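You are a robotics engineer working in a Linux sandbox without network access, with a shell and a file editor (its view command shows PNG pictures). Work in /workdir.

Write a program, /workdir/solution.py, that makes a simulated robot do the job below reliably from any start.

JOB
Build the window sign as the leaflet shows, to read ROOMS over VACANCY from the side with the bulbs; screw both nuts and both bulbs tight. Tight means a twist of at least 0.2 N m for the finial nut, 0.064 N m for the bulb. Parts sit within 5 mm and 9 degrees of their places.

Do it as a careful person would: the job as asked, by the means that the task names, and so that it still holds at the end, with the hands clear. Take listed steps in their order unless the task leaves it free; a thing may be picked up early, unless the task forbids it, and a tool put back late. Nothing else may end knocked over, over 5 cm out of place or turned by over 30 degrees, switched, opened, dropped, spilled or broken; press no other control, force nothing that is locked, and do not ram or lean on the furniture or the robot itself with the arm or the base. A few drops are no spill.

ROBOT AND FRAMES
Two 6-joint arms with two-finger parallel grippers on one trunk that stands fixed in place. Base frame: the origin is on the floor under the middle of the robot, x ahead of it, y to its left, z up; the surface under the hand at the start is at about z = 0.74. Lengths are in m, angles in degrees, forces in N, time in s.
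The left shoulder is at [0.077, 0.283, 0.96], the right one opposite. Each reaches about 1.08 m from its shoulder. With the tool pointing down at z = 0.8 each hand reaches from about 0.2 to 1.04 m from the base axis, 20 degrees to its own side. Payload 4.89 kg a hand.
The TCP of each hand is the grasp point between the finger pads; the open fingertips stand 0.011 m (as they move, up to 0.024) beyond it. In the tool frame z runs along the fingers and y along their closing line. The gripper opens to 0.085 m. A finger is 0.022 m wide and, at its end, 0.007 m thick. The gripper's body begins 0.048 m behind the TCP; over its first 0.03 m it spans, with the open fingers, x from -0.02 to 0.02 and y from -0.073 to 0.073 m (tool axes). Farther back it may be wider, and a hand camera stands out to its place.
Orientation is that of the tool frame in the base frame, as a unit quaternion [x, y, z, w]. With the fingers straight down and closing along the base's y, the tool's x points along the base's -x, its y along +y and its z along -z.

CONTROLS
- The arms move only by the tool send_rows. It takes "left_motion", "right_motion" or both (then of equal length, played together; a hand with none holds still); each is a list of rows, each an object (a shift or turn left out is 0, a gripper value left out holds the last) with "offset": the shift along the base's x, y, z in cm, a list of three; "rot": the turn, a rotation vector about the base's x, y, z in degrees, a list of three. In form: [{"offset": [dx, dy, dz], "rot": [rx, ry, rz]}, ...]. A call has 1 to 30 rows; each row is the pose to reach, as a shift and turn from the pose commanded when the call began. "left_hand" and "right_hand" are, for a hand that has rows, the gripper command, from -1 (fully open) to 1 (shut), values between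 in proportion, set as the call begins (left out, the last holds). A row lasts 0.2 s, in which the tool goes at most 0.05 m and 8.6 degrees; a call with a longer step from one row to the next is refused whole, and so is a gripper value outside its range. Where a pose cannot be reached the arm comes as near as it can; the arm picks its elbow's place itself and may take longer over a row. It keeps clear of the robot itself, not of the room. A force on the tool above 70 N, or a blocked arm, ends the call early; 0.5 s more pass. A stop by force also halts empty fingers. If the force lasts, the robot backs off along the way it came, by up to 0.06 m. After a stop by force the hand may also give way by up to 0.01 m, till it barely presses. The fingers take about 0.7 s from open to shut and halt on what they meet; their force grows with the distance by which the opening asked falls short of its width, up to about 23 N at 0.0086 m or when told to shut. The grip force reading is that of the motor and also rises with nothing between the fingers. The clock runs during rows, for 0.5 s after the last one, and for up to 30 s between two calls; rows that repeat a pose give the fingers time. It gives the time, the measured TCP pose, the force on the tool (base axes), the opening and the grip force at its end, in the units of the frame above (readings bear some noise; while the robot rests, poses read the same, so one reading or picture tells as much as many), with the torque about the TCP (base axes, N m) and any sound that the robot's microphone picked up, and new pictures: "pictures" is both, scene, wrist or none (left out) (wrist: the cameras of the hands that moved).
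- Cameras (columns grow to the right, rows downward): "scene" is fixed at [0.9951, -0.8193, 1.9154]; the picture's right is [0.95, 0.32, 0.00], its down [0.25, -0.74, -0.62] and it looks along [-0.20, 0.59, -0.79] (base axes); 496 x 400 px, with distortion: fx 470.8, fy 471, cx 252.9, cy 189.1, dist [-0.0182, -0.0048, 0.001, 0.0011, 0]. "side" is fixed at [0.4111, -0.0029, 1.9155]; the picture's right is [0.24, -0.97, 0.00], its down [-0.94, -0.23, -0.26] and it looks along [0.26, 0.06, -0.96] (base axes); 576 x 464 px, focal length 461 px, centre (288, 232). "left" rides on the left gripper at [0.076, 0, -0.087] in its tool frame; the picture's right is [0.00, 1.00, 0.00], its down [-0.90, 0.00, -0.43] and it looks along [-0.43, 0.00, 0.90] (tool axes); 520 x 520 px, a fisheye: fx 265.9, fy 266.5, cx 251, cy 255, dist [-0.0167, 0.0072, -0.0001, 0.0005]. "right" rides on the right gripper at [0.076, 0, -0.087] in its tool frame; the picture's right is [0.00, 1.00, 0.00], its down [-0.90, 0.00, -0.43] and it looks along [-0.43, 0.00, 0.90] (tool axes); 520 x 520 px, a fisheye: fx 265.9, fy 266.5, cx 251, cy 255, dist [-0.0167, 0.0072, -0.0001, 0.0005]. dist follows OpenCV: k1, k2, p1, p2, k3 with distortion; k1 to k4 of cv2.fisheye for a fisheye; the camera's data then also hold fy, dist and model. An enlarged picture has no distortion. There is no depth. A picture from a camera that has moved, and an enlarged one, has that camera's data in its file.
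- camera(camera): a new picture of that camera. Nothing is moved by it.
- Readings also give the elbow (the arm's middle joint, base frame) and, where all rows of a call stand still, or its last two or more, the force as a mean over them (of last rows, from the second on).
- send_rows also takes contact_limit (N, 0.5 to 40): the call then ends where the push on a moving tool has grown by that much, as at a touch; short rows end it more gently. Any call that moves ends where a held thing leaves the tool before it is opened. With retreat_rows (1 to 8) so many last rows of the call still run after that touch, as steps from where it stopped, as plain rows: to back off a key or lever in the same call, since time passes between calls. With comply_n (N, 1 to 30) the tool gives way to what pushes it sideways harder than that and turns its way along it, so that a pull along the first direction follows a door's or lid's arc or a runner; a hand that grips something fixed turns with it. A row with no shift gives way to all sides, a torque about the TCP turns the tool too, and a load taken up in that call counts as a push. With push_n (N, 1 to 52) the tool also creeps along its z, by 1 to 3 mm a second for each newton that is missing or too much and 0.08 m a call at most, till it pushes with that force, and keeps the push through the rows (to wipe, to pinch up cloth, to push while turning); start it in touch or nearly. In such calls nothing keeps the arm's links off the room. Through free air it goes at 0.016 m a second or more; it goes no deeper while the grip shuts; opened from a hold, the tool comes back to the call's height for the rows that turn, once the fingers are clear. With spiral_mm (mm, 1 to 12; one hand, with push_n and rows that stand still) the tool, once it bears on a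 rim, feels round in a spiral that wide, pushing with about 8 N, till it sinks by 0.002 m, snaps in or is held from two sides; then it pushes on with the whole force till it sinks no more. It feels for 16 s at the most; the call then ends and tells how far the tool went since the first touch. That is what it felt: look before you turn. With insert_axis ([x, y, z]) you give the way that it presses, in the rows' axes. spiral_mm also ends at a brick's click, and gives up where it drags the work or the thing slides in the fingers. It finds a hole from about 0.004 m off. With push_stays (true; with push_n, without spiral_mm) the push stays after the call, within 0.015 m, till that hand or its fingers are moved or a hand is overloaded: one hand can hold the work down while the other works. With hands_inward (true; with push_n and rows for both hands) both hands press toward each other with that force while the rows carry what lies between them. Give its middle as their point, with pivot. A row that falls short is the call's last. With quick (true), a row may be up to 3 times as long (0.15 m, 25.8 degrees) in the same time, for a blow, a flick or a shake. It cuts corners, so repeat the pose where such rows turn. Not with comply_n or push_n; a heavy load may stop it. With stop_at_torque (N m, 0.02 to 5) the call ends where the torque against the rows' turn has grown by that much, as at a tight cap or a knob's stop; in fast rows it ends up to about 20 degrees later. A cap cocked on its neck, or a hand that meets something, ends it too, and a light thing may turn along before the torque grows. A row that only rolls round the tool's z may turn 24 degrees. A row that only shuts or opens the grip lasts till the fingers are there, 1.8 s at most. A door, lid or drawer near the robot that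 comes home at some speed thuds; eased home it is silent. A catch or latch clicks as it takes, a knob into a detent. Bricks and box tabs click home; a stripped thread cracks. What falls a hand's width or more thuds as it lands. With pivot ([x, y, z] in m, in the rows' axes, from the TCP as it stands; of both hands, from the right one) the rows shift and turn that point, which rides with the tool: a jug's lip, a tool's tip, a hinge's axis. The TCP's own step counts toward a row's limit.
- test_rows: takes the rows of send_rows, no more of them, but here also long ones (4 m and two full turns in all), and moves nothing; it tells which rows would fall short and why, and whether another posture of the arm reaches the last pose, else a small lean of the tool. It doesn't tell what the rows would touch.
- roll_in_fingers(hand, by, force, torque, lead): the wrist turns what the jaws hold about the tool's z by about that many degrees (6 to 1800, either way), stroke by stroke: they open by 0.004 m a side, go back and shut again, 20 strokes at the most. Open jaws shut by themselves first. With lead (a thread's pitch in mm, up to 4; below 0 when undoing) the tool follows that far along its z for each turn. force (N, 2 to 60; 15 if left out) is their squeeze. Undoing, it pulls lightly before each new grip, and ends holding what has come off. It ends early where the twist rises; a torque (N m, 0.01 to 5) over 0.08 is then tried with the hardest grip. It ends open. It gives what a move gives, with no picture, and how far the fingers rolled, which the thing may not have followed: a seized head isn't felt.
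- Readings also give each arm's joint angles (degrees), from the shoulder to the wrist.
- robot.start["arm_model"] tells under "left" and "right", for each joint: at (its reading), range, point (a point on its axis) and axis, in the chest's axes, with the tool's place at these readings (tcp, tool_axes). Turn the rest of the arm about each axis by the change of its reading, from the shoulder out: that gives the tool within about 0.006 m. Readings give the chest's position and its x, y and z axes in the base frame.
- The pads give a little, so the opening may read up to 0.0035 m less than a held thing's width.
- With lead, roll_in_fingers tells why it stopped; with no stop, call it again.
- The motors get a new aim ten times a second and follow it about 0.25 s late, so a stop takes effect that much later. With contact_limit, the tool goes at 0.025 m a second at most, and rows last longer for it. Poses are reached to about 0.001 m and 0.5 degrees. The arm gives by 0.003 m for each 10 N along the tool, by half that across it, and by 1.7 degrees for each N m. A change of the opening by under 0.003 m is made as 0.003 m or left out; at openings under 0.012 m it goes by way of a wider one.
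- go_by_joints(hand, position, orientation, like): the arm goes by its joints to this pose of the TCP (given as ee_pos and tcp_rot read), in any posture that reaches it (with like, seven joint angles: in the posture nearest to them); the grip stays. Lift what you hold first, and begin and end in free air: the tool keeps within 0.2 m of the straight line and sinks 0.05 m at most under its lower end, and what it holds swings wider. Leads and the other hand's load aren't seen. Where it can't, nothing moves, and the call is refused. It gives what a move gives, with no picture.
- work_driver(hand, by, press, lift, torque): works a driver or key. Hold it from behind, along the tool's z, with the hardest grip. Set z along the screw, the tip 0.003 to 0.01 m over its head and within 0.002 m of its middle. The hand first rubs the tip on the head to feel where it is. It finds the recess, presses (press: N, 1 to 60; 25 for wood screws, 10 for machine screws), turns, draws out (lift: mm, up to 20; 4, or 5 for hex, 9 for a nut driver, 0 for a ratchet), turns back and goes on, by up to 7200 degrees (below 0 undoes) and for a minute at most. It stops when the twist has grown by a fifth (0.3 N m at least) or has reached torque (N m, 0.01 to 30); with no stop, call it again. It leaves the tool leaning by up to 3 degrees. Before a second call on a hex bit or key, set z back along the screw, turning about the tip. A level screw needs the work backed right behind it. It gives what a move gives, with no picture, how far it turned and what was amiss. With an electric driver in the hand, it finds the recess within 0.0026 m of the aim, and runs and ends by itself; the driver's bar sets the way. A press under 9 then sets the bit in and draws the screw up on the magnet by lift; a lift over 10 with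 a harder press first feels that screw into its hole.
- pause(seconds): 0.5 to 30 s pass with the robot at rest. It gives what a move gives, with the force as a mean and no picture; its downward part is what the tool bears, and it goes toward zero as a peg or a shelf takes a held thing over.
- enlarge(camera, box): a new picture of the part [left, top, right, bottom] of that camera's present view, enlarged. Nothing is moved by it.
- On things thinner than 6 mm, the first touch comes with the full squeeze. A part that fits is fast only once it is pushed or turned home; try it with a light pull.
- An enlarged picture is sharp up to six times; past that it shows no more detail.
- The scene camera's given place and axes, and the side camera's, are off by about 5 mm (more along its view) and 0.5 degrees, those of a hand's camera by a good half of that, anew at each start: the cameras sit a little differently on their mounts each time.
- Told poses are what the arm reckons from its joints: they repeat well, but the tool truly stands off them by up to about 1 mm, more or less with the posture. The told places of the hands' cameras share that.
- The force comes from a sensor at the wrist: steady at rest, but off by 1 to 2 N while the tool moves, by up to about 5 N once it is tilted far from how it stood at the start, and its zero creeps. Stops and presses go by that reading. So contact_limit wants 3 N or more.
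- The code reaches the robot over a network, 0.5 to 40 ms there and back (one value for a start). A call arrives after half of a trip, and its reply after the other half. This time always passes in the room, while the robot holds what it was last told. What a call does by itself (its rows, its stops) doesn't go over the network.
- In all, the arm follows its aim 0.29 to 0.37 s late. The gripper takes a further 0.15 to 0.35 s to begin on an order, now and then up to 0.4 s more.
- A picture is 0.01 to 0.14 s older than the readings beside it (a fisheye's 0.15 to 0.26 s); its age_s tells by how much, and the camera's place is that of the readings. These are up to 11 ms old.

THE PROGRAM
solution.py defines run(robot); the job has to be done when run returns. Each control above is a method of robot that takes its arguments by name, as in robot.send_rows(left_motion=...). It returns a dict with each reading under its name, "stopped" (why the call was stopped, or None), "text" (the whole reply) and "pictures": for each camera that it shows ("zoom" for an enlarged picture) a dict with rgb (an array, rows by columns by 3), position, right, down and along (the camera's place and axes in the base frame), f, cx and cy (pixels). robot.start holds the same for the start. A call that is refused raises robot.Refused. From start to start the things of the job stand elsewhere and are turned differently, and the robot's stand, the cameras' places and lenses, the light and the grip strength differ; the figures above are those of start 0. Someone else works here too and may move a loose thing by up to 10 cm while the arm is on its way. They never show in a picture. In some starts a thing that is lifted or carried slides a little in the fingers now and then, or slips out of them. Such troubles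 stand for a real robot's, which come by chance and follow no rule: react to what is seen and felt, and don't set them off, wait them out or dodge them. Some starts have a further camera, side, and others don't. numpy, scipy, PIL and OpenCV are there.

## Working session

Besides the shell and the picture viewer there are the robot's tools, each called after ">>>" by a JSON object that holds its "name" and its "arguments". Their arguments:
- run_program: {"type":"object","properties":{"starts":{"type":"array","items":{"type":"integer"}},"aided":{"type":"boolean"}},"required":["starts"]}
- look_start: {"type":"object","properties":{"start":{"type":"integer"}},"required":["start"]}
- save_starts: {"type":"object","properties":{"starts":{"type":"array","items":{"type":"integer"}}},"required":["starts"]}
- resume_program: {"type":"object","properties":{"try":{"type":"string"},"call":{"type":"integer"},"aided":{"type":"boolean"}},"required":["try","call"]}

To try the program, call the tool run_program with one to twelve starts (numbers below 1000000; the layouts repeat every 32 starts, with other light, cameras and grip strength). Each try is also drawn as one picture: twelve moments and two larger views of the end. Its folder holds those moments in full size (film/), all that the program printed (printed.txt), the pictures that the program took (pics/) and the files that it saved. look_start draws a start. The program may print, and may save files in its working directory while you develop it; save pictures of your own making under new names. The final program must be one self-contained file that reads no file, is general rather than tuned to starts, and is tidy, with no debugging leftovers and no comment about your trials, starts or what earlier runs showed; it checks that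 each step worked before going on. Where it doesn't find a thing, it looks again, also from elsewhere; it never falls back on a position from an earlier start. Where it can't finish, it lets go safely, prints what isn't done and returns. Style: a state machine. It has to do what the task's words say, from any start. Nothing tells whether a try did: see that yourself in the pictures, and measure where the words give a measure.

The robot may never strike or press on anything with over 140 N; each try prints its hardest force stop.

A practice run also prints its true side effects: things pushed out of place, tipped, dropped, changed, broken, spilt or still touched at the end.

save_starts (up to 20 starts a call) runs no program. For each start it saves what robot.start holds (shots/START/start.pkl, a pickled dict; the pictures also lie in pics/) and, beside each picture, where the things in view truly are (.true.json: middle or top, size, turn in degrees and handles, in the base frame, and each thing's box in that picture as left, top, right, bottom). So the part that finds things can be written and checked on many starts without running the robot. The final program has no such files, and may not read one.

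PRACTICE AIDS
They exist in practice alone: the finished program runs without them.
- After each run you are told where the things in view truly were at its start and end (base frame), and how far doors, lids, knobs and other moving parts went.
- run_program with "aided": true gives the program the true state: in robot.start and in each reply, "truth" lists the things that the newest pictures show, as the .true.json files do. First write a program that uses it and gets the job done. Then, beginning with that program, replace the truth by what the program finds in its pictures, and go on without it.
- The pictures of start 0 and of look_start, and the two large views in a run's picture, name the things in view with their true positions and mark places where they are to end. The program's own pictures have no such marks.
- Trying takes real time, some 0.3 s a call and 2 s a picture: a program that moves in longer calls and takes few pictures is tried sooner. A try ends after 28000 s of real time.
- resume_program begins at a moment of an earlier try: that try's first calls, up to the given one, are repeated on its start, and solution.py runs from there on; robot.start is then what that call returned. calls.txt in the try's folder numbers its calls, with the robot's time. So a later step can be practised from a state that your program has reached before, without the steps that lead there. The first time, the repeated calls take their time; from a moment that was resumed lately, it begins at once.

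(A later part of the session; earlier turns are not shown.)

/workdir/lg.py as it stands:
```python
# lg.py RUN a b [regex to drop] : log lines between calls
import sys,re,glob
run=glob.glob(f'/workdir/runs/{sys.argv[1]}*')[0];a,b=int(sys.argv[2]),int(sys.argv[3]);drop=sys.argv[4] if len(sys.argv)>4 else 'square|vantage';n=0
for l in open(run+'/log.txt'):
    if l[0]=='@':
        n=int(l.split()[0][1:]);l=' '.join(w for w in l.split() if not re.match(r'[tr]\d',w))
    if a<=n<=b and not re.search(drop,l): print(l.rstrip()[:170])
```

```bash
cd /workdir && sed -n 1,470p src/h_job.py
```

```text
# ---------------------------------------------------------------- the job

WORD, SPARE_LETTER = 'VACANCY', 'O'
STOCK = {'foot': 1, 'leaflet': 1, 'board': 1, 'stand': 1, 'rail': 1, 'rack': 2, 'holder': 1,
         'tile': 8, 'pillar': 2, 'nut': 2, 'bulb': 2}
NEEDED = {'foot': 1, 'leaflet': 1, 'board': 1, 'rail': 1, 'tile': 7, 'pillar': 2, 'nut': 2, 'bulb': 2}
RAIL_BOTTOM = FOOT_TOP + PILLAR_HEIGHT

# Above its final place: where a part first meets its seat, and where it comes to rest before any screwing.
ENTRY = {'bulb': 13.0, 'tile': 9.3, 'pillar': 98.0, 'rail': 32.0, 'nut': 12.0, 'board': 10.0}
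LOOSE = {'bulb': 8.0, 'nut': 7.3}
Thread = collections.namedtuple('Thread', 'pitch torque tips width')
THREADS = {'bulb': Thread(2.5, 0.13, 24.0, 25.0), 'nut': Thread(1.25, 0.32, 3.0, 26.9)}

# Patches of one arm's half of the table and the directions from which they are surveyed.
SURVEY = [((640, 480), (-0.4, 0)), ((900, 480), (-0.5, 0)), ((900, 150), (-0.5, 0)), ((640, 150), (-0.3, 0)),
          ((610, 150), (0.3, 0.3)), ((900, 150), (0, 0.3)), ((900, 480), (0, -0.3)), ((610, 480), (0.3, -0.3))]

MOST_STATES, MOST_SETBACKS = 600, 25

# Sideways offsets of the attempts at a seat, along the pads and across them.
ATTEMPTS = [(0, 0), (0, 0), (2, 0), (-2, 0), (0, 2), (0, -2)]


class GiveUp(Exception):
    """The job cannot be finished."""


class Seat:
    """A place on the foot for a part; the foot's x is the reader's right and its -y the side with the bulbs."""

    def __init__(self, kind, at, letter=None):
        self.kind, self.pose, self.letter = kind, frame(at), letter
        self.part, self.done, self.play = None, False, 3.0 if kind in THREADS else 4.5

    def __str__(self):
        side = ('left ', '', 'right ')[int(np.sign(self.pose[0, 3])) + 1]
        return f'tile {self.letter}' if self.letter else side + self.kind


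def leaflet_steps():
    ends = (-END, END)
    return [[Seat('bulb', (x, SOCKET_Y, FOOT_TOP + 1)) for x in ends],
            [Seat('tile', (POCKET_PITCH * (k - 3), POST_Y, FOOT_TOP), letter) for k, letter in enumerate(WORD)],
            [Seat('pillar', (x, POST_Y, FOOT_TOP)) for x in ends],
            [Seat('rail', (0, POST_Y, RAIL_BOTTOM))],
            [Seat('nut', (x, POST_Y, RAIL_BOTTOM + RAIL_HEIGHT)) for x in ends],
            [Seat('board', (0, POST_Y, RAIL_BOTTOM + RAIL_HEIGHT - ENTRY['board']))]]


class Bench:
    """The two arms and what is known of the things before them."""

    def __init__(self, robot):
        readings = dict(robot.start)
        self.arms = [Arm(robot, name, readings) for name in ('left', 'right')]
        self.arms[0].other, self.arms[1].other = self.arms[::-1]
        self.arm, self.things, self.table = self.arms[0], [], None

    def all(self, kind):
        return [thing for thing in self.things if thing.kind == kind]

    @property
    def foot(self):
        return self.all('foot')[0]

    def missing(self, kind):
        return STOCK[kind] - len(self.all(kind))

    def short(self):
        return [kind for kind, count in NEEDED.items() if len(self.all(kind)) < count]

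    def but(self, *left_out):
        """The things that stand or lie, apart from these."""
        left_out += tuple(arm.load for arm in self.arms)
        return [thing for thing in self.things if thing not in left_out]

    def cover(self, thing):
        """The solids that may hide a thing."""
        return solids_of(self.but(thing)).near(thing.middle, thing.shape.radius + 250)

    def space(self):
        return Space(self.but(), ABOVE_LOOSE_THINGS if self.all('leaflet') else TABLE + 270)

    def shift_foot(self, pose):
        change = pose @ inverse(self.foot.pose)
        for thing in self.things:
            if thing.kind == 'foot' or thing.seat:
                thing.pose = change @ thing.pose

    # Moving

    def go(self, arm, goal, **options):
        """Move straight; anything that stops the arm is a setback."""
        stopped = arm.move(goal, **options)
        if stopped:
            raise Setback(stopped)

    def travel(self, arm, goal, width=None, within=5.0):
        way = self.space().route(arm, goal)
        if way is None:
            raise Setback('there is no free way for the hand')
        stopped = arm.follow(way + [goal] * 2, width)
        if stopped or length(arm.pose[:3, 3] - goal[:3, 3]) > within:
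            raise Setback(stopped or 'the hand fell short')

    def park(self, arm):
        if length(arm.aim[:3, 3] - arm.rest[:3, 3]) > 20:
            self.travel(arm, arm.rest)

    def use(self, arm):
        self.arm = arm
        if not arm.other.load:
            self.park(arm.other)

    # Looking

    def look(self, arm, points, margin=6.0):
        """A picture from where the hand is; its load, and the other hand if that has one, hide part of the view."""
        view = arm.look(points, margin)
        if arm.load:
            view.hand = Solids.join([view.hand, arm.load.shape.solids.grown(1.5).moved(view.tool @ arm.grasp)])
        if arm.other.load:
            view.hand = Solids.join([view.hand, hand_solids(round(arm.other.width)).grown(3).moved(arm.other.pose)])
        return view

    def watch(self, points, toward, distance, margin=6.0, arms=None):
        """A picture of the points from as near to a direction as an arm can come, or None."""
        points, space = np.reshape(points, (-1, 3)), self.space()
        options = [(cost + 10 * (arm is not self.arm) + 30 * bool(arm.load), arm, pose) for arm in arms or self.arms
                   for cost, pose in space.viewpoints(arm, points, toward, distance)]
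        for _, arm, pose in sorted(options, key=lambda option: option[0]):
            if space.route(arm, pose) is not None:
                self.use(arm)
                self.travel(arm, pose, within=np.inf)
                return self.look(arm, points, margin)
        return None

    def views(self, points, towards, distance, margin=6.0, arms=None):
        views = [self.watch(points, toward, distance, margin, arms) for toward in towards]
        return [view for view in views if view]

    def survey(self, turned):
        """Pictures of the whole table, from directions that are turned by so much from the usual ones."""
        return [view for arm in self.arms for (x, y), toward in SURVEY for view in self.views(
            (x, y * arm.side, TABLE), [turn(turned * Z) @ np.r_[toward, 1] * (1, arm.side, 1)], 450, 225, [arm])]

    def calibrate(self, arm, views):
        """Find the camera's place on the hand from pictures of the foot with the wrist turned all round, if it can."""
        end = max(carry(self.foot.pose, [(-END, 0, 50), (END, 0, 50)]), key=lambda point: point[1] * arm.side)
        views, space = [view for view in views if view.lens is arm.lens], self.space()
        self.use(arm)
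        for yaw in (0, 85, -85, 170):
            poses = (arm.watching(end, distance, yaw * arm.side, slant)
                     for slant in (22, 8, -8, -22) for distance in (320, 400))
            pose = next((pose for pose in poses if space.room(arm, pose, arm.body, space.floor) > 20
                         and space.route(arm, pose) is not None), None)
            if pose is not None:
                self.travel(arm, pose)
                views.append(arm.look(end, 90))
        fits = [fit_mount(self.foot.pose @ frame(rot=turn(yaw * Z)), arm.lens, views) for yaw in (0, 180)]
        agreement, self.foot.pose, arm.lens.mount = max(fits, key=lambda option: option[0])
        dbg('  fits', [one[0] for one in fits])
        dbg('  mount', arm.name, arm.lens.mount[:3, 3] - CAMERA[:3, 3], turn_of(arm.lens.mount @ inverse(CAMERA)), len(views), self.foot.pose[:3, 3], heading(self.foot.pose[:, 0]), match(self.foot.shape, self.foot.pose, views))
        return agreement > 0.55

    def restock(self, views, low, high, kinds=STOCK):
        """Look between two corners for whatever is not accounted for: as it is laid out, then as it may have fallen."""
        for kind in filter(self.missing, kinds):
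            corners, least = (low, high), {'foot': 0.1, 'leaflet': 0.3}.get(kind, 0.5)
            if kind == 'stand' and self.all('board'):
                corners = self.all('board')[0].middle[:2] + np.array([[-25], [25]])
            self.things += find(kind, self.missing(kind), views, self.but(), LAID_OUT[kind], *corners, least)
        for kind in filter(self.missing, (kind for kind in kinds if kind in FALLEN)):
            for guess in find(kind, self.missing(kind) + 2, views, self.but(), FALLEN[kind], low, high, 0.25):
                if self.missing(kind):
                    self.things += self.scrutinise(guess)[0]

    def scrutinise(self, guess):
        """The part, as a list of one or none, that close pictures show near a guess, however it lies; with these."""
        towards = [Z + 0.55 * turn(bearing * Z) @ X for bearing in (60, 300, 180)]
        views, middle = self.views(guess.hull, towards, 250 + guess.shape.radius, 60), guess.middle[:2]
        return find(guess.kind, 1, views, self.but(guess), FALLEN[guess.kind], middle - 45, middle + 45), views

    def review(self, centre, thorough=False):
        """Look over a neighbourhood and find again what is no longer where it was; gives the pictures."""
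        centre = np.r_[centre[:2], TABLE + 20]
        views = self.views(centre, [(-0.2, 0, 1)], 430, 200)
        near = [thing for thing in self.but() if not thing.seat and thing.solids.distance(centre[None])[0] < 200]
        if not thorough and not any(is_gone(thing, views, self.cover(thing)) for thing in near):
            return views
        views += self.views(centre, [(-0.4, 0.5, 1), (-0.4, -0.5, 1), (0.45, 0, 1)], 430, 200)
        gone = [thing for thing in near if is_gone(thing, views, self.cover(thing))]
        dbg('  gone', [(thing.kind, thing.middle.round()) for thing in gone])
        low, high = np.maximum(centre[:2] - 300, self.table[0]), np.minimum(centre[:2] + 300, self.table[1])
        if self.foot in gone:
            known = [thing for thing in self.but(*gone) if not thing.seat]
            middle = self.foot.middle[:2]
            for foot in find('foot', 1, views, known, LAID_OUT['foot'], middle - 130, middle + 130, 0.35):
                self.shift_foot(foot.pose)
        self.things = [thing for thing in self.things if thing not in gone or thing.kind in ('foot', 'leaflet')]
        self.restock(views, low, high)
        return views

    def vantage(self, arm, tool, base):
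        """The nearest pose, turned like the tool, from which the camera sees an end of the foot or rail; with that end."""
        space, skin = self.space(), base.shape.skin[base.shape.skin_normals[:, 2] > 0.9]
        ends = [carry(base.pose, skin[side * skin[:, 0] > 165] + Z) for side in (-1, 1)]
        cover, hand = self.cover(base), Solids(np.delete(arm.body.rows, len(hand_solids(0).rows) - 1, 0)).grown(4)
        span, best = np.arange(-200, 201, 40), (-np.inf, None, None)
        for shift in sorted(grid(span, span, (40, 80, 130, 180)), key=length):
            pose, merit = shifted(tool, shift), -length(shift) / 600
            camera = pose @ CAMERA
            if merit + 0.7 < best[0]:
                break
            for end in ends:
                seen = angle(end - camera[:3, 3], camera[:3, 2]) < 35
                seen[seen] = ~Solids.join([cover, hand.moved(pose)]).hide(end[seen], camera[:3, 3])
                if merit + min(seen.mean(), 0.7) > best[0] and space.room(arm, pose, arm.body, space.floor - 15) > 15:
                    best = merit + min(seen.mean(), 0.7), pose, end
        if best[1] is None:
            raise Setback(f'the hand cannot look at the {base.kind}')
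        return best[1:]

    def sight(self, base, views):
        """Fit the foot, or the rail on it, afresh to close pictures."""
        shape, others, give = base.shape, self.cover(base), (2, 2, 0.5, 0.02, 0.02, 0.3)
        pose, agreement = fit(shape, base.pose, views, others, give, (1.5, 1, 0.7, 0.5))
        if agreement < 0.8:
            guess = scan(shape, base.pose, views, others, level_shifts(6, 0.75), [0 * Z])
            other = fit(shape, guess, views, others, give, (1.5, 1, 0.7, 0.5))
            pose, agreement = other if other[1] > agreement + 0.08 else (pose, agreement)
        dbg('  sight', base.kind, carry(pose, shape.middle) - base.middle, turn_of(pose @ inverse(base.pose))[2], agreement)
        dbg_view('sight', views[-1], shape, pose, others)  # dev
        if agreement < 0.35:
            raise Setback(f'the {base.kind} is not where it was')
        if base.kind == 'foot':
            self.shift_foot(pose)
        base.pose = pose

    def regard(self, arm, points=np.zeros((0, 3)), pivot=0.7):
        """A picture of the load and of the points, from which the load's place in the fingers is taken."""
        load, shape = arm.load, arm.load.shape
        if not arm.holds:
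            raise Setback(f'the {load.kind} has left the fingers')
        view = arm.look(np.vstack([carry(arm.pose @ arm.grasp, shape.hull), points]))
        load.pose, axes = view.tool @ arm.grasp, view.tool[:3, :3]
        others, reaches = self.cover(load), (2.2, 1.5, 1, 0.7, 0.5)
        pose, agreement = fit(shape, load.pose, [view], others, (1, 0.7, 1, 0.3, pivot, 0.3), reaches, axes)
        first = agreement  # dev
        if agreement < min(0.8, arm.likeness - 0.08):
            span, turns = np.arange(-16, 16.1, 0.8), pivot * np.arange(-30, 31, 2.5)
            slid = scan(shape, load.pose, [view], others, grid(span, [0], span) @ axes.T, np.outer(turns, axes[:, 1]))
            other = fit(shape, slid, [view], others, (4, 0.7, 4, 0.5, 5 * pivot, 0.5), reaches[1:], axes)
            if other[1] > agreement + 0.08:
                pose, agreement = other
        shift, tilt = carry(pose, shape.middle) - load.middle, turn_of(pose @ inverse(load.pose))
        dbg('  regard', shift @ axes, tilt @ axes, first, agreement, arm.width)
        dbg_view('regard', view, shape, pose, others)  # dev
        if length(shift) > 2.5 or length(tilt) > 1.5 or agreement < min(0.6, arm.likeness - 0.08):
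            self.doubt(arm)
        if agreement < 0.25:
            raise Setback(f'the {load.kind} cannot be made out in the fingers')
        arm.grasp, load.pose = inverse(view.tool) @ pose, pose
        arm.likeness = agreement if pivot < 0.5 else arm.likeness
        view.hand = Solids.join([view.hand, shape.solids.grown(1.5).moved(pose)])
        return view

    @staticmethod
    def doubt(arm):
        """The hand's own camera sees a flat load edge-on, and cannot tell how far it has tilted."""
        arm.slid = arm.load.kind in FLAT and abs(arm.grasp[1, 1]) > 0.9

    def glance(self, arm):
        """Show a load that has slid to the other hand's camera, which takes its tilt from the side."""
        load, shape, space, yaw = arm.load, arm.load.shape, self.space(), yaw_and_lean(arm.aim)[0]
        poses = [frame((x, 70 * arm.side, TABLE + 280), turn((facing - yaw) * Z) @ arm.aim[:3, :3])
                 for x in (650, 740, 560) for facing in sorted((0, 180), key=lambda facing: -np.cos(np.radians(facing - yaw)))]
        pose = next((pose for pose in poses if space.room(arm, pose, arm.body, space.floor) > 15), None)
        if pose is not None:
            self.travel(arm, pose, within=np.inf)
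        self.regard(arm)
        view, axes = self.watch(load.hull, 0.4 * Z - arm.side * Y, 280 + shape.radius, 30, [arm.other]), arm.pose[:3, :3]
        self.use(arm)
        if view:
            span, others = np.arange(-18, 18.1, 1.2), self.cover(load)
            guess = scan(shape, load.pose, [view], others, grid(span, [0], span) @ axes.T,
                         np.outer(np.arange(-30, 31, 1.5), axes[:, 1]))
            pose, agreement = fit(shape, guess, [view], others, (3, 1, 3, 0.1, 4, 0.1), (2, 1.2, 0.7, 0.5), axes)
            dbg('  glance', (carry(pose, shape.middle) - load.middle) @ axes, turn_of(pose @ inverse(load.pose)) @ axes, agreement, angle(view.eye - load.middle, -arm.side * Y), angle(pose[:3, 2], Z), tru(load))
            dbg_view('glance', view, shape, pose, others)  # dev
            if agreement > 0.55:
                sideways = (carry(pose, shape.middle) - load.middle) @ axes[:, 1] * axes[:, 1]
                arm.grasp, arm.likeness = inverse(arm.pose) @ shifted(pose, -sideways), 0.0
        self.regard(arm, pivot=0.1)
        arm.slid = False


class Job(Bench):
    """The state machine: each state is a method that gives the next state, or None at the end."""

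    def __init__(self, robot):
        super().__init__(robot)
        self.steps = leaflet_steps()
        self.part, self.seat, self.move, self.goal, self.sightings = None, None, None, None, []
        self.surveys, self.attempts, self.setbacks, self.calibrated = 0, 0, 0, False

    def run(self, state):
        for _ in range(MOST_STATES):
            try:
                dbg_state(self, state)
                state = state()
            except Setback as setback:
                print(f'{state.__name__}: {setback}')
                self.setbacks += 1
                state = self.recover
            if state is None:
                return
            if self.setbacks > MOST_SETBACKS:
                break
        raise GiveUp('too many attempts failed')

    @property
    def seats(self):
        return [seat for step in self.steps for seat in step]

    def seat_pose(self, seat):
        """Where a part comes to rest in the seat, before any screwing."""
        if seat.kind == 'board':
            return self.all('rail')[0].pose @ frame((0, 0, RAIL_HEIGHT - ENTRY['board']))
        return shifted(self.foot.pose @ seat.pose, LOOSE.get(seat.kind, 0) * Z)

    def base(self, seat):
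        return self.all('rail')[0] if seat.kind == 'board' else self.foot

    def station(self, seat, foot):
        """Where the TCP is while it screws the seat's part down."""
        thread = THREADS[seat.kind]
        return carry(foot, seat.pose[:3, 3] + (thread.tips + tip_reach(thread.width)) * Z)

    def open_seats(self, part):
        return [seat for seat in self.seats if seat.kind == part.kind and not seat.part and seat.letter == part.letter]

    # Planning

    def ways(self, kind, start, goals, things):
        """The cheapest move of a thing from a pose into one of the seats, with that seat."""
        space, options = Space(things), []
        for arm in self.arms:
            taking = Holds(arm, kind, start, grips(kind), space)
            for seat in goals:
                leaving = Holds(arm, kind, self.seat_pose(seat), grips(kind), space, ENTRY[kind] + 30)
                options.append((best_move(taking, leaving), seat))
        return min((option for option in options if option[0]), key=lambda option: option[0].cost, default=(None, None))

    def way_aside(self, part, rests, seats=(), reserved=()):
        """A move of the part to a clear spot from which, if seats are given, it can go into one of them."""
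        things, options = self.but(part), grips(part.kind)
        space, clear = Space(things), Space(things + list(reserved))
        taking = [Holds(arm, part.kind, part.pose, options, space) for arm in self.arms]
        seating = [Holds(arm, part.kind, self.seat_pose(seat), options, space, ENTRY[part.kind] + 30)
                   for arm in self.arms for seat in seats]
        for rest in rests:
            found = []
            for pose in free_poses(rest, part.kind, clear, self.table, part.middle):
                there = {arm: Holds(arm, part.kind, pose, options, space) for arm in self.arms}
                first = cheapest(best_move(holds, there[holds.arm]) for holds in taking)
                second = first and cheapest(best_move(there[holds.arm], holds) for holds in seating)
                if second or first and not seats:
                    found.append(first._replace(cost=first.cost + (second.cost if second else 0)))
                if len(found) >= 8:
                    break
            if found:
                return cheapest(found)
        return None

    def way_across(self, part):
        """A way to pick up the part such that the other hand can take it over by a more upright grip."""
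        space, options, moves = Space(self.but(part)), grips(part.kind), []
        for arm in self.arms:
            holds = Holds(arm, part.kind, part.pose, options, space)
            for index, grip in enumerate(options):
                cost, start = holds.best(index)
                moves.append(Move(cost + grip.cost, arm, start, grip, None))
        moves = sorted((move for move in moves if move.cost < np.inf), key=lambda move: move.cost)
        return next((move for move in moves[:40] if exchange(move.arm, move.grip, part.kind, Space([]))), None)

    def clear_away(self, bodies, keep=()):
        """Plan to take a loose part out of the room that these solids need; gives the next state or None."""
        body = Solids.join(bodies)
        reserved = [Thing('pillar', frame((x, y, TABLE))) for x, y, z in body.corners if z < ABOVE_LOOSE_THINGS + 20]
        for part in self.movable(*keep):
            if body.distance(part.hull).min() < HAND_ROOM + 6:
                self.move = self.way_aside(part, rests_of(part.kind), reserved=reserved)
                if self.move:
                    self.part, self.seat, self.sightings = part, None, self.close_look(part)
                    return self.pick
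        return None

    def movable(self, *kept):
        """The loose parts of the sign; a tile that stands in a rack is left alone."""
        return [thing for thing in self.but(*kept) if thing.kind in ENTRY and not thing.seat and not self.is_racked(thing)]

    def is_racked(self, thing):
        racks = solids_of(self.all('rack'))
        return thing.kind == 'tile' and abs(thing.pose[2, 2]) > 0.95 and racks.distance(thing.hull).min() < -4

    def letters_left(self, tile):
        """The letters that a tile can bear, given those that were read on the others."""
        others = [other for other in self.all('tile') if other is not tile]
        letters = set(collections.Counter(WORD) - collections.Counter(other.letter for other in others))
        if not letters or not any(other.letter == SPARE_LETTER and self.is_racked(other) for other in others):
            letters.add(SPARE_LETTER)
        return letters | {tile.letter} - {None}

    def close_look(self, part, views=()):
        """Fit a loose part to a close picture and read it; gives all the pictures of it."""
        views, flat = list(views), part.kind in FLAT
        for side in (-1, 1) if flat else (0,):
            toward = Z + (0.8 * side * part.pose[:3, 1] * (1, 1, 0) if flat else (-0.35, 0.2, 0))
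            views += self.views(part.hull, [toward], 230 + part.shape.radius)
            if not self.refit(part, views, 0.72):
                found, views = self.scrutinise(part)
                if not found:
                    self.things.remove(part)
                    raise Setback(f'the {part.kind} is not where it was')
                part.pose = found[0].pose
            if part.kind == 'tile':
                letter = read_tile(part, views, self.cover(part), self.letters_left(part), 0.35 - 0.08 * part.moves)
                part.letter = letter or part.letter
                if letter:
                    break
            else:
                part.pose = right_way_round(part, views, self.cover(part))
                if part.kind == 'board' and read_board(part, views, self.cover(part)):
                    break
        return views

    def refit(self, part, views, least):
        """Fit a part to all its pictures, and then to the newest alone; tells whether so many of its edges match."""
        others = self.cover(part)
        guess = levelled(part, others)
        level = part.kind != 'bulb' and np.abs(guess[2, :3]).max() > 0.9995 or guess[2, 2] > 0.999
        pose, _ = fit(part.shape, guess, views, others, (9, 9, 0.5, 0.02, 0.02, 9) if level else (9, 9, 2, 3, 3, 9))
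        pose, agreement = fit(part.shape, pose, views[-1:], others, (2, 2, 0.2, 0.02, 0.02, 1), (2, 1.2, 0.7, 0.5))
        dbg_view('refit', views[-1], part.shape, pose, others)  # dev
        dbg('  refit', part.kind, part.middle, carry(pose, part.shape.middle) - part.middle, turn_of(pose @ inverse(part.pose)), agreement, tru(Thing(part.kind, pose)))
        if agreement > least:
            part.pose = pose
        return agreement > least

    # States

    def take_stock(self):
        """Survey the table until everything that is needed has been found."""
        if self.surveys == 4:
            raise GiveUp('not found: ' + ', '.join(self.short() or ['a tile']))
        views = self.survey(70 * self.surveys)
        self.surveys += 1
        if self.table is None:
            for arm in self.arms:
                arm.lens.learn_cast([view for view in views if view.lens is arm.lens])
            self.table = table_top(views)
        self.restock(views, *self.table, ('foot', 'leaflet'))
        if not self.all('foot'):
            return self.take_stock
        self.calibrated = self.calibrated or all(self.calibrate(arm, views) for arm in self.arms[::-1])
        if not self.calibrated:
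            self.things.remove(self.foot)
            return self.take_stock
```

```bash
cd /workdir && sed -n 471,950p src/h_job.py
```

```text
        self.restock(views, *self.table)
        for tile in self.all('tile'):
            if not tile.seat and not tile.letter:
                read_tile(tile, views, self.cover(tile), LETTERS)
        return self.choose

    def choose(self):
        """Take up the first step of the leaflet that is not done."""
        if self.short():
            return self.take_stock
        waiting = next(([seat for seat in step if not seat.done] for step in self.steps
                        if not all(seat.done for seat in step)), None)
        if not waiting:
            return self.check_sign
        if not self.within_reach(self.foot.pose, 16):
            return self.draw_foot
        self.seat = next((seat for seat in waiting if seat.part), None)
        if self.seat:
            return self.tighten
        parts = [part for part in self.all(waiting[0].kind) if not part.seat and (not part.letter or self.open_seats(part))]
        if not parts:
            return self.take_stock
        self.part = min(parts, key=lambda part: (part.setbacks + 2.5 * self.is_racked(part) - 0.5 * (0 < part.moves < 6),
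                                                 part.hull[:, 2].min() < TABLE + 12, part.middle[0]))
        return self.examine

    def within_reach(self, foot, bend):
        """Whether an upright hand comes to every thread of a foot at this pose, with the elbow still so bent."""
        tools = [frame(self.station(seat, foot) + HOVER * Z, tool_rotation(0)) for seat in self.seats if seat.kind in THREADS]
        return all(any((arm.solve(tool) or [0])[0] > bend for arm in self.arms) for tool in tools)

    def draw_foot(self):
        """Slide the foot toward the robot by as little as brings its threads within reach."""
        foot, loose = self.foot, self.movable()
        riding = [thing for thing in self.things if thing.seat]
        fixed, others = Space(self.but(foot, *loose, *riding)), Space(self.but(foot, *riding))
        options = []
        for shift in grid(np.arange(-120, 1, 5), np.arange(-90, 91, 10), [0]):
            if self.within_reach(shifted(foot.pose, shift), 22):
                path = Solids.join([Solids(foot.solids.rows[:1]).moved(frame(share * shift)) for share in (0.3, 0.65, 1)])
                if path.distance(fixed.points).min() > 8:
                    blockers = sum(path.distance(part.hull).min() < HAND_ROOM + 6 for part in loose)
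                    options.append((length(shift) + 40 * blockers, shift, path))
        for _, shift, path in sorted(options, key=lambda option: option[0]):
            move = cheapest(best_move(*(Holds(arm, 'foot', pose, grips('foot'), others)
                                        for pose in (foot.pose, shifted(foot.pose, shift)))) for arm in self.arms)
            if move:
                dbg('  shift', shift, move.arm.name)
                self.part, self.seat, self.move = foot, None, move
                self.sightings = self.review(foot.middle)
                return self.clear_away([path]) or self.pick
        raise GiveUp('the foot cannot be brought within reach')

    def examine(self):
        """Look at the chosen part and its neighbours."""
        views = self.review(self.part.middle)
        if self.part not in self.things:
            return self.choose
        self.sightings = self.close_look(self.part, views)
        return self.plan

    def plan(self):
        """Find a way into a seat: straight, by way of a clear spot, or after putting right what hinders both."""
        part = self.part
        seats, rests = self.open_seats(part), rests_of(part.kind)
        if part.letter and not seats:
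            return self.choose
        if not seats and self.is_racked(part):
            raise Setback('the tile in the rack cannot be read')
        self.move, self.seat = self.ways(part.kind, part.pose, seats, self.but(part))
        self.move = self.move or self.way_aside(part, rests[:1], seats)
        if self.move:
            dbg('  plan', self.move.arm.name, str(self.seat), self.move.cost, 'pick', yaw_and_lean(self.move.start @ self.move.grip.tool), 'place', self.move.goal[:3, 3], yaw_and_lean(self.move.goal @ self.move.grip.tool), carry(self.move.grip.tool, tip_reach(self.move.grip.width) * Z))
            return self.pick
        move, _ = self.ways(part.kind, part.pose, seats, self.but(part, *self.movable()))
        state = move and self.clear_away([open_hand(move.grip.width).moved(pose @ move.grip.tool)
                                          for pose in (move.start, move.goal)], [part])
        if state:
            return state
        if part.kind in LONG and tilt_of(part.pose) > 40:
            self.move, self.seat = self.way_across(part), seats[0]
        if not self.move:
            self.move, self.seat = self.way_aside(part, rests), None
        dbg('  note plan B', self.move and (self.move.arm.name, self.move.grip.width, self.move.goal is not None and tilt_of(self.move.goal)), tilt_of(part.pose))
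        return self.pick if self.move else self.draw_out

    def draw_out(self):
        """Draw a part that the fingers cannot get round into the open, with their tips on its top."""
        part, space = self.part, Space(self.but(self.part))
        hull = part.hull
        top = hull[np.argmax(hull[:, 2] - 0.7 * length((hull - part.middle)[:, :2]))]
        ways = [turn(bearing * Z) @ (45, 0, 0) for bearing in range(0, 360, 15)]
        way = max(ways, key=lambda way: sum(space.gap(part.shape.solids, shifted(part.pose, share * way))
                                            for share in (0.15, 0.4, 0.7, 1)) - 0.1 * way @ unit(top - (650, 0, TABLE)))
        for lean, arm, yaw in itertools.product((0, 20, 40), self.arms[::1 if top[1] > 0 else -1], range(0, 360, 30)):
            rotation = tool_rotation(yaw, lean * unit(np.cross(top - arm.shoulder, Z)))
            tool = frame(top - tip_reach(0) * rotation[:, 2], rotation)
            if all(space.room(arm, shifted(tool, by), hand_solids(0), TABLE - 15) > 2 for by in (0 * Z, way, HOVER * Z)):
                break
        else:
            raise Setback(f'the {part.kind} cannot be reached')
        self.use(arm)
        self.travel(arm, shifted(tool, HOVER * Z), 0)
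        self.go(arm, shifted(tool, 14 * Z))
        arm.move(shifted(tool, -6 * Z), step=2, contact_limit=4)
        arm.move(shifted(arm.aim, -1.5 * Z), rest=1)
        dbg('  note drag', way, arm.name, lean, arm.pose[2, 3] - tool[2, 3], arm.reading('force'))
        arm.move(shifted(arm.aim, way), step=4, contact_limit=15)
        self.go(arm, shifted(arm.aim, HOVER * Z), step=10)
        self.things.remove(part)
        self.review(part.middle + way / 2, thorough=True)
        return self.choose

    def pick(self):
        """Look once more from just above the part, then close the fingers on it."""
        part, arm, grip = self.part, self.move.arm, self.move.grip
        part.pose = min(twins(part.kind, part.pose), key=lambda pose: length(turn_of(pose @ inverse(self.move.start))))
        self.use(arm)
        self.travel(arm, shifted(part.pose @ grip.tool, HOVER * Z), grip.width + FINGER_ROOM)
        if not self.refit(part, self.sightings + [arm.look(part.hull)], 0.62 if part.setbacks < 1 else 0.35):
            raise Setback(f'the {part.kind} is not where it was')
        tool = part.pose @ grip.tool
        self.go(arm, shifted(tool, 0.6 * HOVER * Z))
        self.go(arm, tool, rest=1, contact_limit=8)
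        self.close_on(arm, grip)
        if part.kind == 'foot':
            return self.slide
        arm.take(part, grip.tool)
        self.attempts = 0
        if part.hull[:, 2].min() < TABLE + 10 and np.abs(part.pose[2, :3]).max() > 0.995:
            part.home = part.pose
        self.go(arm, shifted(tool, 20 * Z), step=7)
        self.go(arm, shifted(tool, HOVER * Z), rest=2)
        self.regard(arm)
        self.goal = self.move.goal
        return self.deliver

    def close_on(self, arm, grip):
        arm.grip(0)
        dbg('  shut', arm.width, arm.reading('force'), arm.reading('grasp_force'))
        if not grip.width - 4 < arm.width < grip.width + 2.5:
            arm.grip(grip.width + FINGER_ROOM)
            raise Setback(f'the fingers missed the {self.part.kind}')

    def slide(self):
        """Draw the foot over the table by the ridge of its pockets."""
        arm, foot = self.move.arm, self.foot
        before = arm.pose
        stopped = arm.move(shifted(arm.aim, (self.move.goal[:3, 3] - foot.pose[:3, 3]) * (1, 1, 0)), step=5, rest=2, contact_limit=30)
        arm.grip(self.move.grip.width + FINGER_ROOM)
        self.shift_foot(shifted(foot.pose, (arm.pose[:3, 3] - before[:3, 3]) * (1, 1, 0)))
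        self.go(arm, shifted(arm.aim, HOVER * Z))
        views = self.views(foot.hull, [(-0.4, 0.4, 1), (-0.4, -0.4, 1)], 430)
        moved, quality = confirm('foot', foot.pose, views, self.but(foot))
        dbg('  slid', moved.pose[:3, 3] - foot.pose[:3, 3], heading(moved.pose[:, 0]), quality, stopped)
        if stopped or quality < 0.35:
            raise Setback(stopped or 'the foot did not follow the hand')
        self.shift_foot(moved.pose)
        return self.choose

    def deliver(self):
        """Choose where the part goes as it now lies in the fingers: to its seat, the other hand or a clear spot."""
        arm = next(arm for arm in self.arms if arm.load)
        self.use(arm)
        if arm.slid:
            self.glance(arm)
        part, space, held = arm.load, self.space(), [Grip(inverse(arm.grasp), arm.span, 0)]
        if self.seat:
            cost, goal = Holds(arm, part.kind, self.seat_pose(self.seat), held, space, ENTRY[part.kind] + 20).best(0)
            if cost < np.inf:
                self.goal = inverse(self.base(self.seat).pose) @ goal
                return self.approach
            if part.kind in LONG and exchange(arm, held[0], part.kind, Space([])):
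                return self.hand_over
            self.seat = self.goal = None
        spots = (pose for rest in rests_of(part.kind) for pose in free_poses(rest, part.kind, space, self.table, part.middle))
        for pose in itertools.chain([pose for pose in (self.goal, part.home) if pose is not None], spots):
            cost, goal = Holds(arm, part.kind, pose, held, space).best(0)
            if (cost < np.inf and not overlaps(Thing(part.kind, pose), self.but())
                    and space.route(arm, shifted(goal @ held[0].tool, HOVER * Z)) is not None):
                self.goal = goal
                return self.set_down
        raise GiveUp(f'there is nowhere to put the {part.kind}')

    def hand_over(self):
        """Pass the part to the other hand, which takes it by a more upright grip."""
        giver, taker, part = self.arm, self.arm.other, self.arm.load
        pose, grip = exchange(giver, Grip(inverse(giver.grasp), giver.span, 0), part.kind, Space([]))
        self.travel(giver, pose @ inverse(giver.grasp))
        self.regard(giver)
        tool = part.pose @ grip.tool
        self.travel(taker, tool @ frame(-STAND_OFF * Z), grip.width + FINGER_ROOM)
        try:
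            self.go(taker, tool @ frame(-30 * Z))
            self.go(taker, tool, rest=1, contact_limit=6)
            self.close_on(taker, grip)
        except Setback:
            taker.move(tool @ frame(-STAND_OFF * Z), step=15)
            raise
        giver.load, self.arm = None, taker
        taker.take(part, grip.tool)
        giver.grip(giver.span + FINGER_ROOM)
        self.go(giver, giver.aim @ frame(-STAND_OFF * Z), step=15)
        self.regard(taker)
        self.doubt(taker)
        return self.deliver

    def release(self, arm):
        part = arm.load
        part.pose, arm.load = arm.pose @ arm.grasp, None
        arm.grip(arm.span + FINGER_ROOM - 2)
        self.go(arm, shifted(arm.aim, 20 * Z), step=10)
        self.go(arm, shifted(arm.aim, (HOVER - 20) * Z), rest=2)

    def set_down(self):
        arm, part = self.arm, self.part
        self.travel(arm, shifted(self.goal @ inverse(arm.grasp), HOVER * Z))
        self.regard(arm)
        if arm.slid:
            return self.deliver
        tool = self.goal @ inverse(arm.grasp)
        self.go(arm, shifted(tool, 12 * Z))
        arm.move(shifted(tool, -1 * Z), step=2, contact_limit=3)
        self.release(arm)
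        part.pose, part.moves = self.goal, part.moves + 1
        self.review(part.middle)
        return self.choose

    def over_seat(self, height):
        """The tool pose that holds the part so high over where it first meets its seat."""
        lift = height + ENTRY[self.seat.kind] - LOOSE.get(self.seat.kind, 0)
        return shifted(self.base(self.seat).pose @ self.goal @ inverse(self.arm.grasp), lift * Z)

    def approach(self):
        """Find the seat afresh with the hand turned as it will be there, and the part's place in the fingers."""
        arm, base = self.arm, self.base(self.seat)
        pose, end = self.vantage(arm, self.over_seat(0), base)
        dbg('  vantage', pose[:3, 3] - self.over_seat(0)[:3, 3])
        self.travel(arm, pose, within=np.inf)
        self.regard(arm)
        if arm.slid:
            return self.deliver
        self.sightings = [self.look(arm, end, 45)]
        self.sight(base, self.sightings)
        self.travel(arm, self.over_seat(20))
        return self.insert

    def insert(self):
        """Line the part up with its seat by sight, and lower it in gently."""
        arm, part, base = self.arm, self.part, self.base(self.seat)
        self.regard(arm)
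        self.square(arm, self.over_seat(8), np.degrees(0.65 / part.shape.radius))
        view = self.regard(arm, part.pose[:3, 3] + grid((-35, 35), (-35, 35), (-15,)))
        if arm.slid:
            return self.deliver
        self.sight(base, self.sightings + [view])
        along = unit(np.cross(arm.aim[:3, 1], Z))
        axes, entry = np.array([along, np.cross(Z, along)]), ENTRY[part.kind] - LOOSE.get(part.kind, 0)
        way = (base.pose @ self.goal)[:3, 3] - part.pose[:3, 3] + ATTEMPTS[self.attempts] @ axes
        way[:2] += INJECT if 'INJECT' in globals() else 0  # dev
        dbg('  peck', self.attempts, way, turn_of(part.pose @ inverse(base.pose @ self.goal)))
        self.lower(arm, shifted(arm.aim, way + 0.3 * Z), entry)
        self.regard(arm)
        underside = part.shape.hull[part.shape.hull[:, 2] < 2]
        height = (carry(part.pose, underside) - carry(base.pose @ self.goal, underside))[:, 2].max()
        dbg('  height', height)
        if height < np.clip(0.45 * entry, 2.6, 6):
            self.release(arm)
            return self.inspect
        self.go(arm, shifted(arm.aim, (entry + 20 - min(height, entry) / 2) * Z), step=5)
        self.attempts += 1
        self.doubt(arm)
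        if self.attempts == len(ATTEMPTS):
            self.seat = self.goal = None
            raise Setback(f'the {part.kind} does not go into its seat')
        return self.deliver

    def square(self, arm, tool, within):
        """Come to a pose, anew until the hand's yaw is within so much of it."""
        aim = tool
        for _ in range(7):
            self.go(arm, aim, rest=3)
            error = turn_of(arm.pose @ inverse(tool))[2]
            dbg('  square', error)
            if abs(error) < within:
                break
            aim = nudged(aim, np.r_[0, 0, 0, -0.4 * error * Z], aim[:3, 3])
            self.go(arm, nudged(aim, np.r_[4 * Z, 1.5 * Z], aim[:3, 3]))

    def lower(self, arm, bottom, entry):
        """Lower the load as far as it will go, feeling round for the way on wherever it catches."""
        self.go(arm, shifted(bottom, (entry + 2.5) * Z), rest=1)
        for _ in range(6):
            arm.move(shifted(arm.aim, (bottom - arm.aim)[2, 3] * Z), step=2 if entry < 40 else 4, rest=2, contact_limit=6)
            dbg('  lowered', arm.pose[2, 3] - bottom[2, 3], (arm.pose[:3, 3] - bottom[:3, 3])[:2], turn_of(arm.pose @ inverse(bottom)), arm.reading('force'), arm.reading('moment'))
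            if arm.pose[2, 3] < bottom[2, 3] + 1.5 or not arm.holds or not self.feel(arm):
                return

    @staticmethod
    def feel(arm):
        """Go round in small circles with a light push; tells whether the load sank."""
        start = arm.aim
        for radius, first in itertools.product((1.3, 2.3), (0, 180)):
            arm.follow([shifted(start, turn(bearing * Z) @ (radius, 0, -1.7)) for bearing in first + 45 * np.arange(5)])
            if arm.pose[2, 3] < start[2, 3] - 1.1:
                arm.move(shifted(arm.aim, (arm.pose - arm.aim)[:3, 3] * (1, 1, 0)))
                return True
        arm.move(start)
        return False

    def gauge(self, seat, part, views):
        """The part's pose from pictures of its seat, or None, and its height over its final place if it sits true."""
        shape, others = part.shape, self.cover(part)
        final = shifted(self.seat_pose(seat), -LOOSE.get(seat.kind, 0) * Z)
        guess = scan(shape, final, views, others, grid([0], [0], np.arange(-1, ENTRY[seat.kind] + 3, 0.7)), [0 * Z])
        pose, agreement = fit(shape, guess, views, others, (1, 1, 3, 3, 3, 1), (2.5, 1.5, 1, 0.7, 0.5))
        if agreement < 0.6:
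            pose, agreement = max((pose, agreement), tumble(shape, pose, views, others), key=lambda option: option[1])
        off = carry(inverse(final) @ pose, shape.hull) - shape.hull
        dbg('  gauge', str(seat), off.mean(0), turn_of(inverse(final) @ pose), agreement)
        dbg_view('gauge', views[-1], shape, pose, others)  # dev
        if agreement < 0.5:
            return None, np.inf
        true = length(off.mean(0)[:2]) < 4 and angle(pose[:3, 2], Z) < 6 and np.ptp(off[:, 2]) < 5
        return pose, off[:, 2].mean() if true else np.inf

    def examine_seat(self, seat, part):
        """Gauge a seat from where the hand is and from the front; in doubt, from further sides too."""
        hull, front = carry(self.seat_pose(seat), part.shape.hull), self.foot.pose[:3, 1]
        views = [self.look(self.arm, hull, 25)]
        for bearing in (20, -50, 80):
            toward = Z + 0.8 * turn(bearing * Z) @ front * np.sign(-front[0])
            views += self.views(hull, [toward], 230 + part.shape.radius, 30, [self.arm] if bearing == 20 else None)
            pose, height = self.gauge(seat, part, views)
            if height < np.inf and len(views) > 1:
                break
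        return pose, height

    def lose(self, part, pose):
        """Note that a part is not in its seat, but at a pose or, with None, nobody knows where."""
        if part.seat:
            part.seat.part, part.seat.done, part.seat = None, False, None
        if pose is None:
            self.things.remove(part)
        else:
            part.pose = pose

    def inspect(self):
        """See that the part that was let go sits in its seat."""
        part, seat = self.part, self.seat
        pose, height = self.examine_seat(seat, part)
        if height > LOOSE.get(seat.kind, 0) + seat.play:
            self.lose(part, pose)
            raise Setback(f'the {seat} does not sit')
        part.pose = shifted(self.seat_pose(seat), (height - LOOSE[seat.kind]) * Z if seat.kind in THREADS else 0)
        part.seat, seat.part, seat.done, self.surveys = seat, part, seat.kind not in THREADS, 0
        return self.choose

    def tighten(self):
        """Screw the part in the seat down until it is tight."""
        seat, part, thread = self.seat, self.seat.part, THREADS[self.seat.kind]
        self.part = part
        station = self.station(seat, self.foot.pose)
        for things in (self.but(part), self.but(part, *self.movable())):
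            yaws, arm = max(((turning_room(arm, station, thread.width, Space(things)), arm) for arm in self.arms),
                            key=lambda option: (len(option[0]), station[1] * option[1].side))
            if len(yaws) >= 8:
                break
        sweep = [open_hand(thread.width).moved(frame(station, tool_rotation(yaw))) for yaw in yaws]
        if len(yaws) < 6 or Space(self.but(part)).gap(Solids.join(sweep), frame()) < 3:
            state = self.clear_away(sweep)
            if not state:
                raise Setback(f'there is no room to turn the {seat}')
            return state
        self.use(arm)
        self.travel(arm, frame(station + HOVER * Z, tool_rotation(yaws[0])), thread.width + FINGER_ROOM)
        middle = part.middle
        if not self.refit(part, [arm.look(part.hull, 12)], 0.35):
            raise Setback(f'the {seat} is not where it was')
        part.pose, shift = shifted(part.pose, middle - part.middle), (part.middle - middle) * (1, 1, 0)
        self.shift_foot(shifted(self.foot.pose, shift))
        start = frame(self.station(seat, self.foot.pose), tool_rotation(yaws[0]))
        self.go(arm, start, rest=1, contact_limit=8)
        stroke, rolled, reply = yaws[0] - yaws[-1] - 30, 0.0, {'stopped': None}
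        dbg('  screw', arm.name, yaws[0], yaws[-1])
        while not reply['stopped'] and rolled < 360 * (LOOSE[seat.kind] / thread.pitch + 2.5):
            reply = arm.call('roll_in_fingers', hand=arm.name, by=stroke, force=15, torque=thread.torque, lead=thread.pitch)
            arm.aim, rolled = arm.pose, rolled + max(reply['fingers rolled'], 20)
            if reply['stopped']: dbg('  rolled', rolled, reply['fingers rolled'], reply['stopped'], arm.width, arm.pose[:3, 3] - start[:3, 3], yaw_and_lean(arm.pose))
            self.go(arm, start, width=thread.width + FINGER_ROOM)
        self.go(arm, shifted(start, HOVER * Z), step=15, rest=2)
        pose, height = self.examine_seat(seat, part)
        if height > seat.play or 'torque asked' not in (reply['stopped'] or ''):
            if height > LOOSE[seat.kind] - 1.5 and part.setbacks >= 1:
                self.lose(part, pose)
            raise Setback(f'the {seat} is not tight yet')
        part.pose, seat.done = self.foot.pose @ seat.pose, True
        return self.choose

    def back_off(self, arm):
        """Take a hand that is low or hemmed in up and, at the end of its reach, toward its shoulder."""
        arm.aim = arm.pose
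        if not arm.load and arm.width < 20:
            arm.grip(30)
        low = carry(arm.aim, arm.body.corners)[:, 2].min() < TABLE + POST_TOP + 20
        if low or self.space().route(arm, arm.rest) is None:
            inward = unit((arm.shoulder - arm.aim[:3, 3]) * (1, 1, 0))
            goals = [shifted(arm.aim, HOVER * Z + by * inward) for by in (0, 15, 30, -30, 60)]
            arm.move(next(filter(arm.solve, goals), goals[0]), step=5, contact_limit=12)

    def recover(self):
        """Get the hand clear, and look afresh at the place where it went wrong."""
        arm, part, seat = self.arm.other if self.arm.other.load else self.arm, self.part, self.seat
        place, dropped = arm.pose[:3, 3], arm.load and not arm.holds
        if part:
            part.setbacks += 1
        if dropped:
            arm.load = None
            self.things.remove(part)
        elif part and not arm.load:
            place = part.middle
        for each in (arm, arm.other):
            self.back_off(each)
        if not self.calibrated:
            return self.take_stock
        if dropped and seat and length((place - self.seat_pose(seat)[:3, 3])[:2]) < 40:
            part.pose = self.seat_pose(seat)
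            self.things.append(part)
            return self.inspect
        self.review(place, thorough=True)
        if arm.load:
            if part.setbacks >= 3:
                self.seat = self.goal = part.home = None
            return self.deliver
        return self.inspect if seat and seat.part is part is not None and not seat.done else self.choose

    def check_sign(self):
        """Look over the finished sign from both sides; only the board can still be put right."""
        front = self.foot.pose[:3, 1] * 0.7
        for end in (-1, 1):
            seats = [seat for seat in self.seats if (seat.pose[0, 3] > 0) == (end > 0)]
            views = self.views(carry(self.foot.pose, (end * 100, 0, 80)), [Z - front, Z + front], 380, 125)
            for seat in seats:
                part = seat.part
                pose, height = self.gauge(seat, part, views)
                if height > seat.play:
                    pose, height = self.examine_seat(seat, part)
                if height > seat.play and seat.kind == 'board':
                    self.lose(part, pose)
                    raise Setback('the board does not sit')
                seat.done = height <= seat.play
        for arm in self.arms:
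            self.park(arm)
        return None

    def stop(self):
        """Put down what is held, and take the hands away."""
        for arm in self.arms:
            try:
                if arm.load:
                    self.seat = self.goal = None
                    arm.slid, arm.likeness = False, 0.0
                    self.deliver()()
                self.park(arm)
            except (Setback, GiveUp) as trouble:
                print(f'The {arm.name} hand stays where it is: {trouble}')


def run(robot):
    job = Job(robot)
    try:
        job.run(job.take_stock)
    except GiveUp as reason:
        print(f'Stopping: {reason}')
        job.stop()
    undone = [str(seat) for seat in job.seats if not seat.done]
    print('Not done: ' + ', '.join(undone) if undone else 'The sign is built.')
```

```bash
cd /workdir && python lg.py 030_start108 60 200 | cut -c1-210 | head -90; sed -n 78,92p runs/030_start108/calls.txt | cut -c1-260
```

```text
@76 p28 choose
@76 p28 examine bulb
  refit bulb [626.49 -26.28 752.58] [1.44 -0.23 -1.24] [0.81 -0.02 1.49] 0.86 T[-0.1 -8.5 -0.7] -174/93
  round 75.50 (-26.93,-28.28,72.03)
@80 p30 plan bulb
  plan right None 127.06 pick (89.39,[3 14.96 -0]) place [692.7 -74.01 753.72] (30.00,[1 -1.73 0]) [4 0 30]
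@80 p30 pick bulb
  refit bulb [627.93 -26.51 751.34] [-1.01 -0.43 1.41] [-0.09 -0 0.06] 0.96 T[-1.1 -8.9 0.7] -174/93
  shut 0.00 [0 0.8 0.5] 27.90
!! pick: the fingers missed the bulb
@87 p31 recover bulb
  gone ()
@96 p35 choose bulb
@96 p35 examine bulb
  refit bulb [718.64 -289.95 752.61] [0.2 -0.18 -0.36] [0.59 0.62 0.39] 0.96 T[3.8 -6.1 0.2] -126/93
  round 101.49 (1.39,0.84,103.20)
@101 p37 plan bulb
  plan right right bulb 57.99 pick (136.65,[22.56 23.89 -0]) place [756.96 -177.51 776.34] (87.86,[-59.98 2.26 0]) [-3.46 0 28]
@101 p37 pick bulb
  refit bulb [718.84 -290.13 752.25] [0.68 0.64 -0.06] [0.03 0.02 0.51] 0.94 T[4.5 -5.5 0.2] -126/93
  shut 24.50 [-0.1 -0.6 0.5] 34.60
  regard [0.28 0.23 -0.43] [0.02 -0.11 0.03] 0.90 0.90 24.50
@110 p39 deliver bulb
@110 p39 approach bulb
  regard [0.08 0.02 -0.08] [0.02 0.06 0.03] 0.92 0.92 24.50
  sight foot [-0.43 -0.25 0.15] 0.11 0.92
@115 p41 insert bulb
  regard [0.03 -0 -0.06] [0.02 0.06 0.03] 0.93 0.93 24.50
  regard [0.03 0.04 -0.12] [0.01 0.02 0.02] 0.91 0.91 24.50
  sight foot [-0.45 0.25 0.33] 0.06 0.95
  peck 0 [-0.11 0.83 -12.99] [-0.1 -0.08 -0.24]
  lowered 0.50 [-0.46 0.76] [-0.08 -0.02 -0.07] [2 3 -0.3] [-0.29 0.23 -0.25]
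  regard [0.01 -0.1 0.02] [-0 0.18 -0] 0.92 0.92 24.50
  height 0.86
@124 p44 inspect bulb
  gauge right bulb [-0.11 -0.68 7.24] [-0.29 0.55 -0] 0.94
@128 p46 choose bulb
@128 p46 tighten bulb
  refit bulb [756.65 -177.62 808.07] [-0.52 0.37 0.4] [-0 0 0] 0.95 T[-0.9 -0.2 7.5] 112/0
  screw right 50 -60
  rolled 1067.00 27.00 the twist at the wrist rose to the torque asked for 37.20 [-0.13 0.54 0.01] (35.86,[0.14 -0.07 0])
  gauge right bulb [0.25 -0.67 0.09] [-0.62 -0.41 0] 0.77
@163 p49 choose bulb
@163 p49 examine bulb
  refit bulb [626.92 -26.93 752.75] [-1.75 1.43 -0.49] [0.05 0.02 -4.15] 0.92 T[-1.8 -8.5 0.3] -177/93
  round 87.14 (-2.60,-2.02,85.08)
@167 p51 plan bulb
  plan left None 188.49 pick (-94.70,[4.02 14.71 -0]) place [634.01 -227.3 753.72] (-60.00,[1.73 1 -0]) [2 0 6]
@167 p51 pick bulb
  refit bulb [625.17 -25.5 752.26] [1.47 -0.09 -1.67] [-0.14 0.02 -1.03] 0.86 T[-0.4 -8.6 -1.4] -177/93
  shut 12.00 [0.4 -0.1 0.2] 34.90
  regard [-9.59 0.05 3.58] [-0 -19.34 0.02] 0.07 0.67 12.00
@177 p53 deliver bulb
@177 p53 set_down bulb
  regard [-4.53 0.23 3.73] [-0 -1.52 0] 0.67 0.80 11.50
  gone ((bulb,[650 -255 753]))
  found bulb [644.74 -272.3 752.62] [0.12 129.43 124.99] 0.88 T[-1.3 6.7 0.6] 6/93
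@196 p58 choose bulb
@196 p58 examine bulb
  refit bulb [644.74 -272.3 752.62] [0.77 0.57 -0.64] [-0.87 0.01 -0.94] 0.93 T[-0.5 7.3 -0] 6/93
  round 88.91 (-2.53,-2.39,86.73)
78 265.6 s enlarge
79 269.1 s send_rows
80 269.1 s enlarge
81 276.2 s send_rows
82 281.0 s send_rows
83 281.0 s enlarge
84 282.0 s send_rows
85 284.0 s send_rows
86 286.0 s send_rows
87 288.6 s send_rows
88 291.3 s send_rows
89 295.6 s send_rows
90 295.6 s enlarge
91 298.2 s send_rows
92 298.2 s enlarge
```

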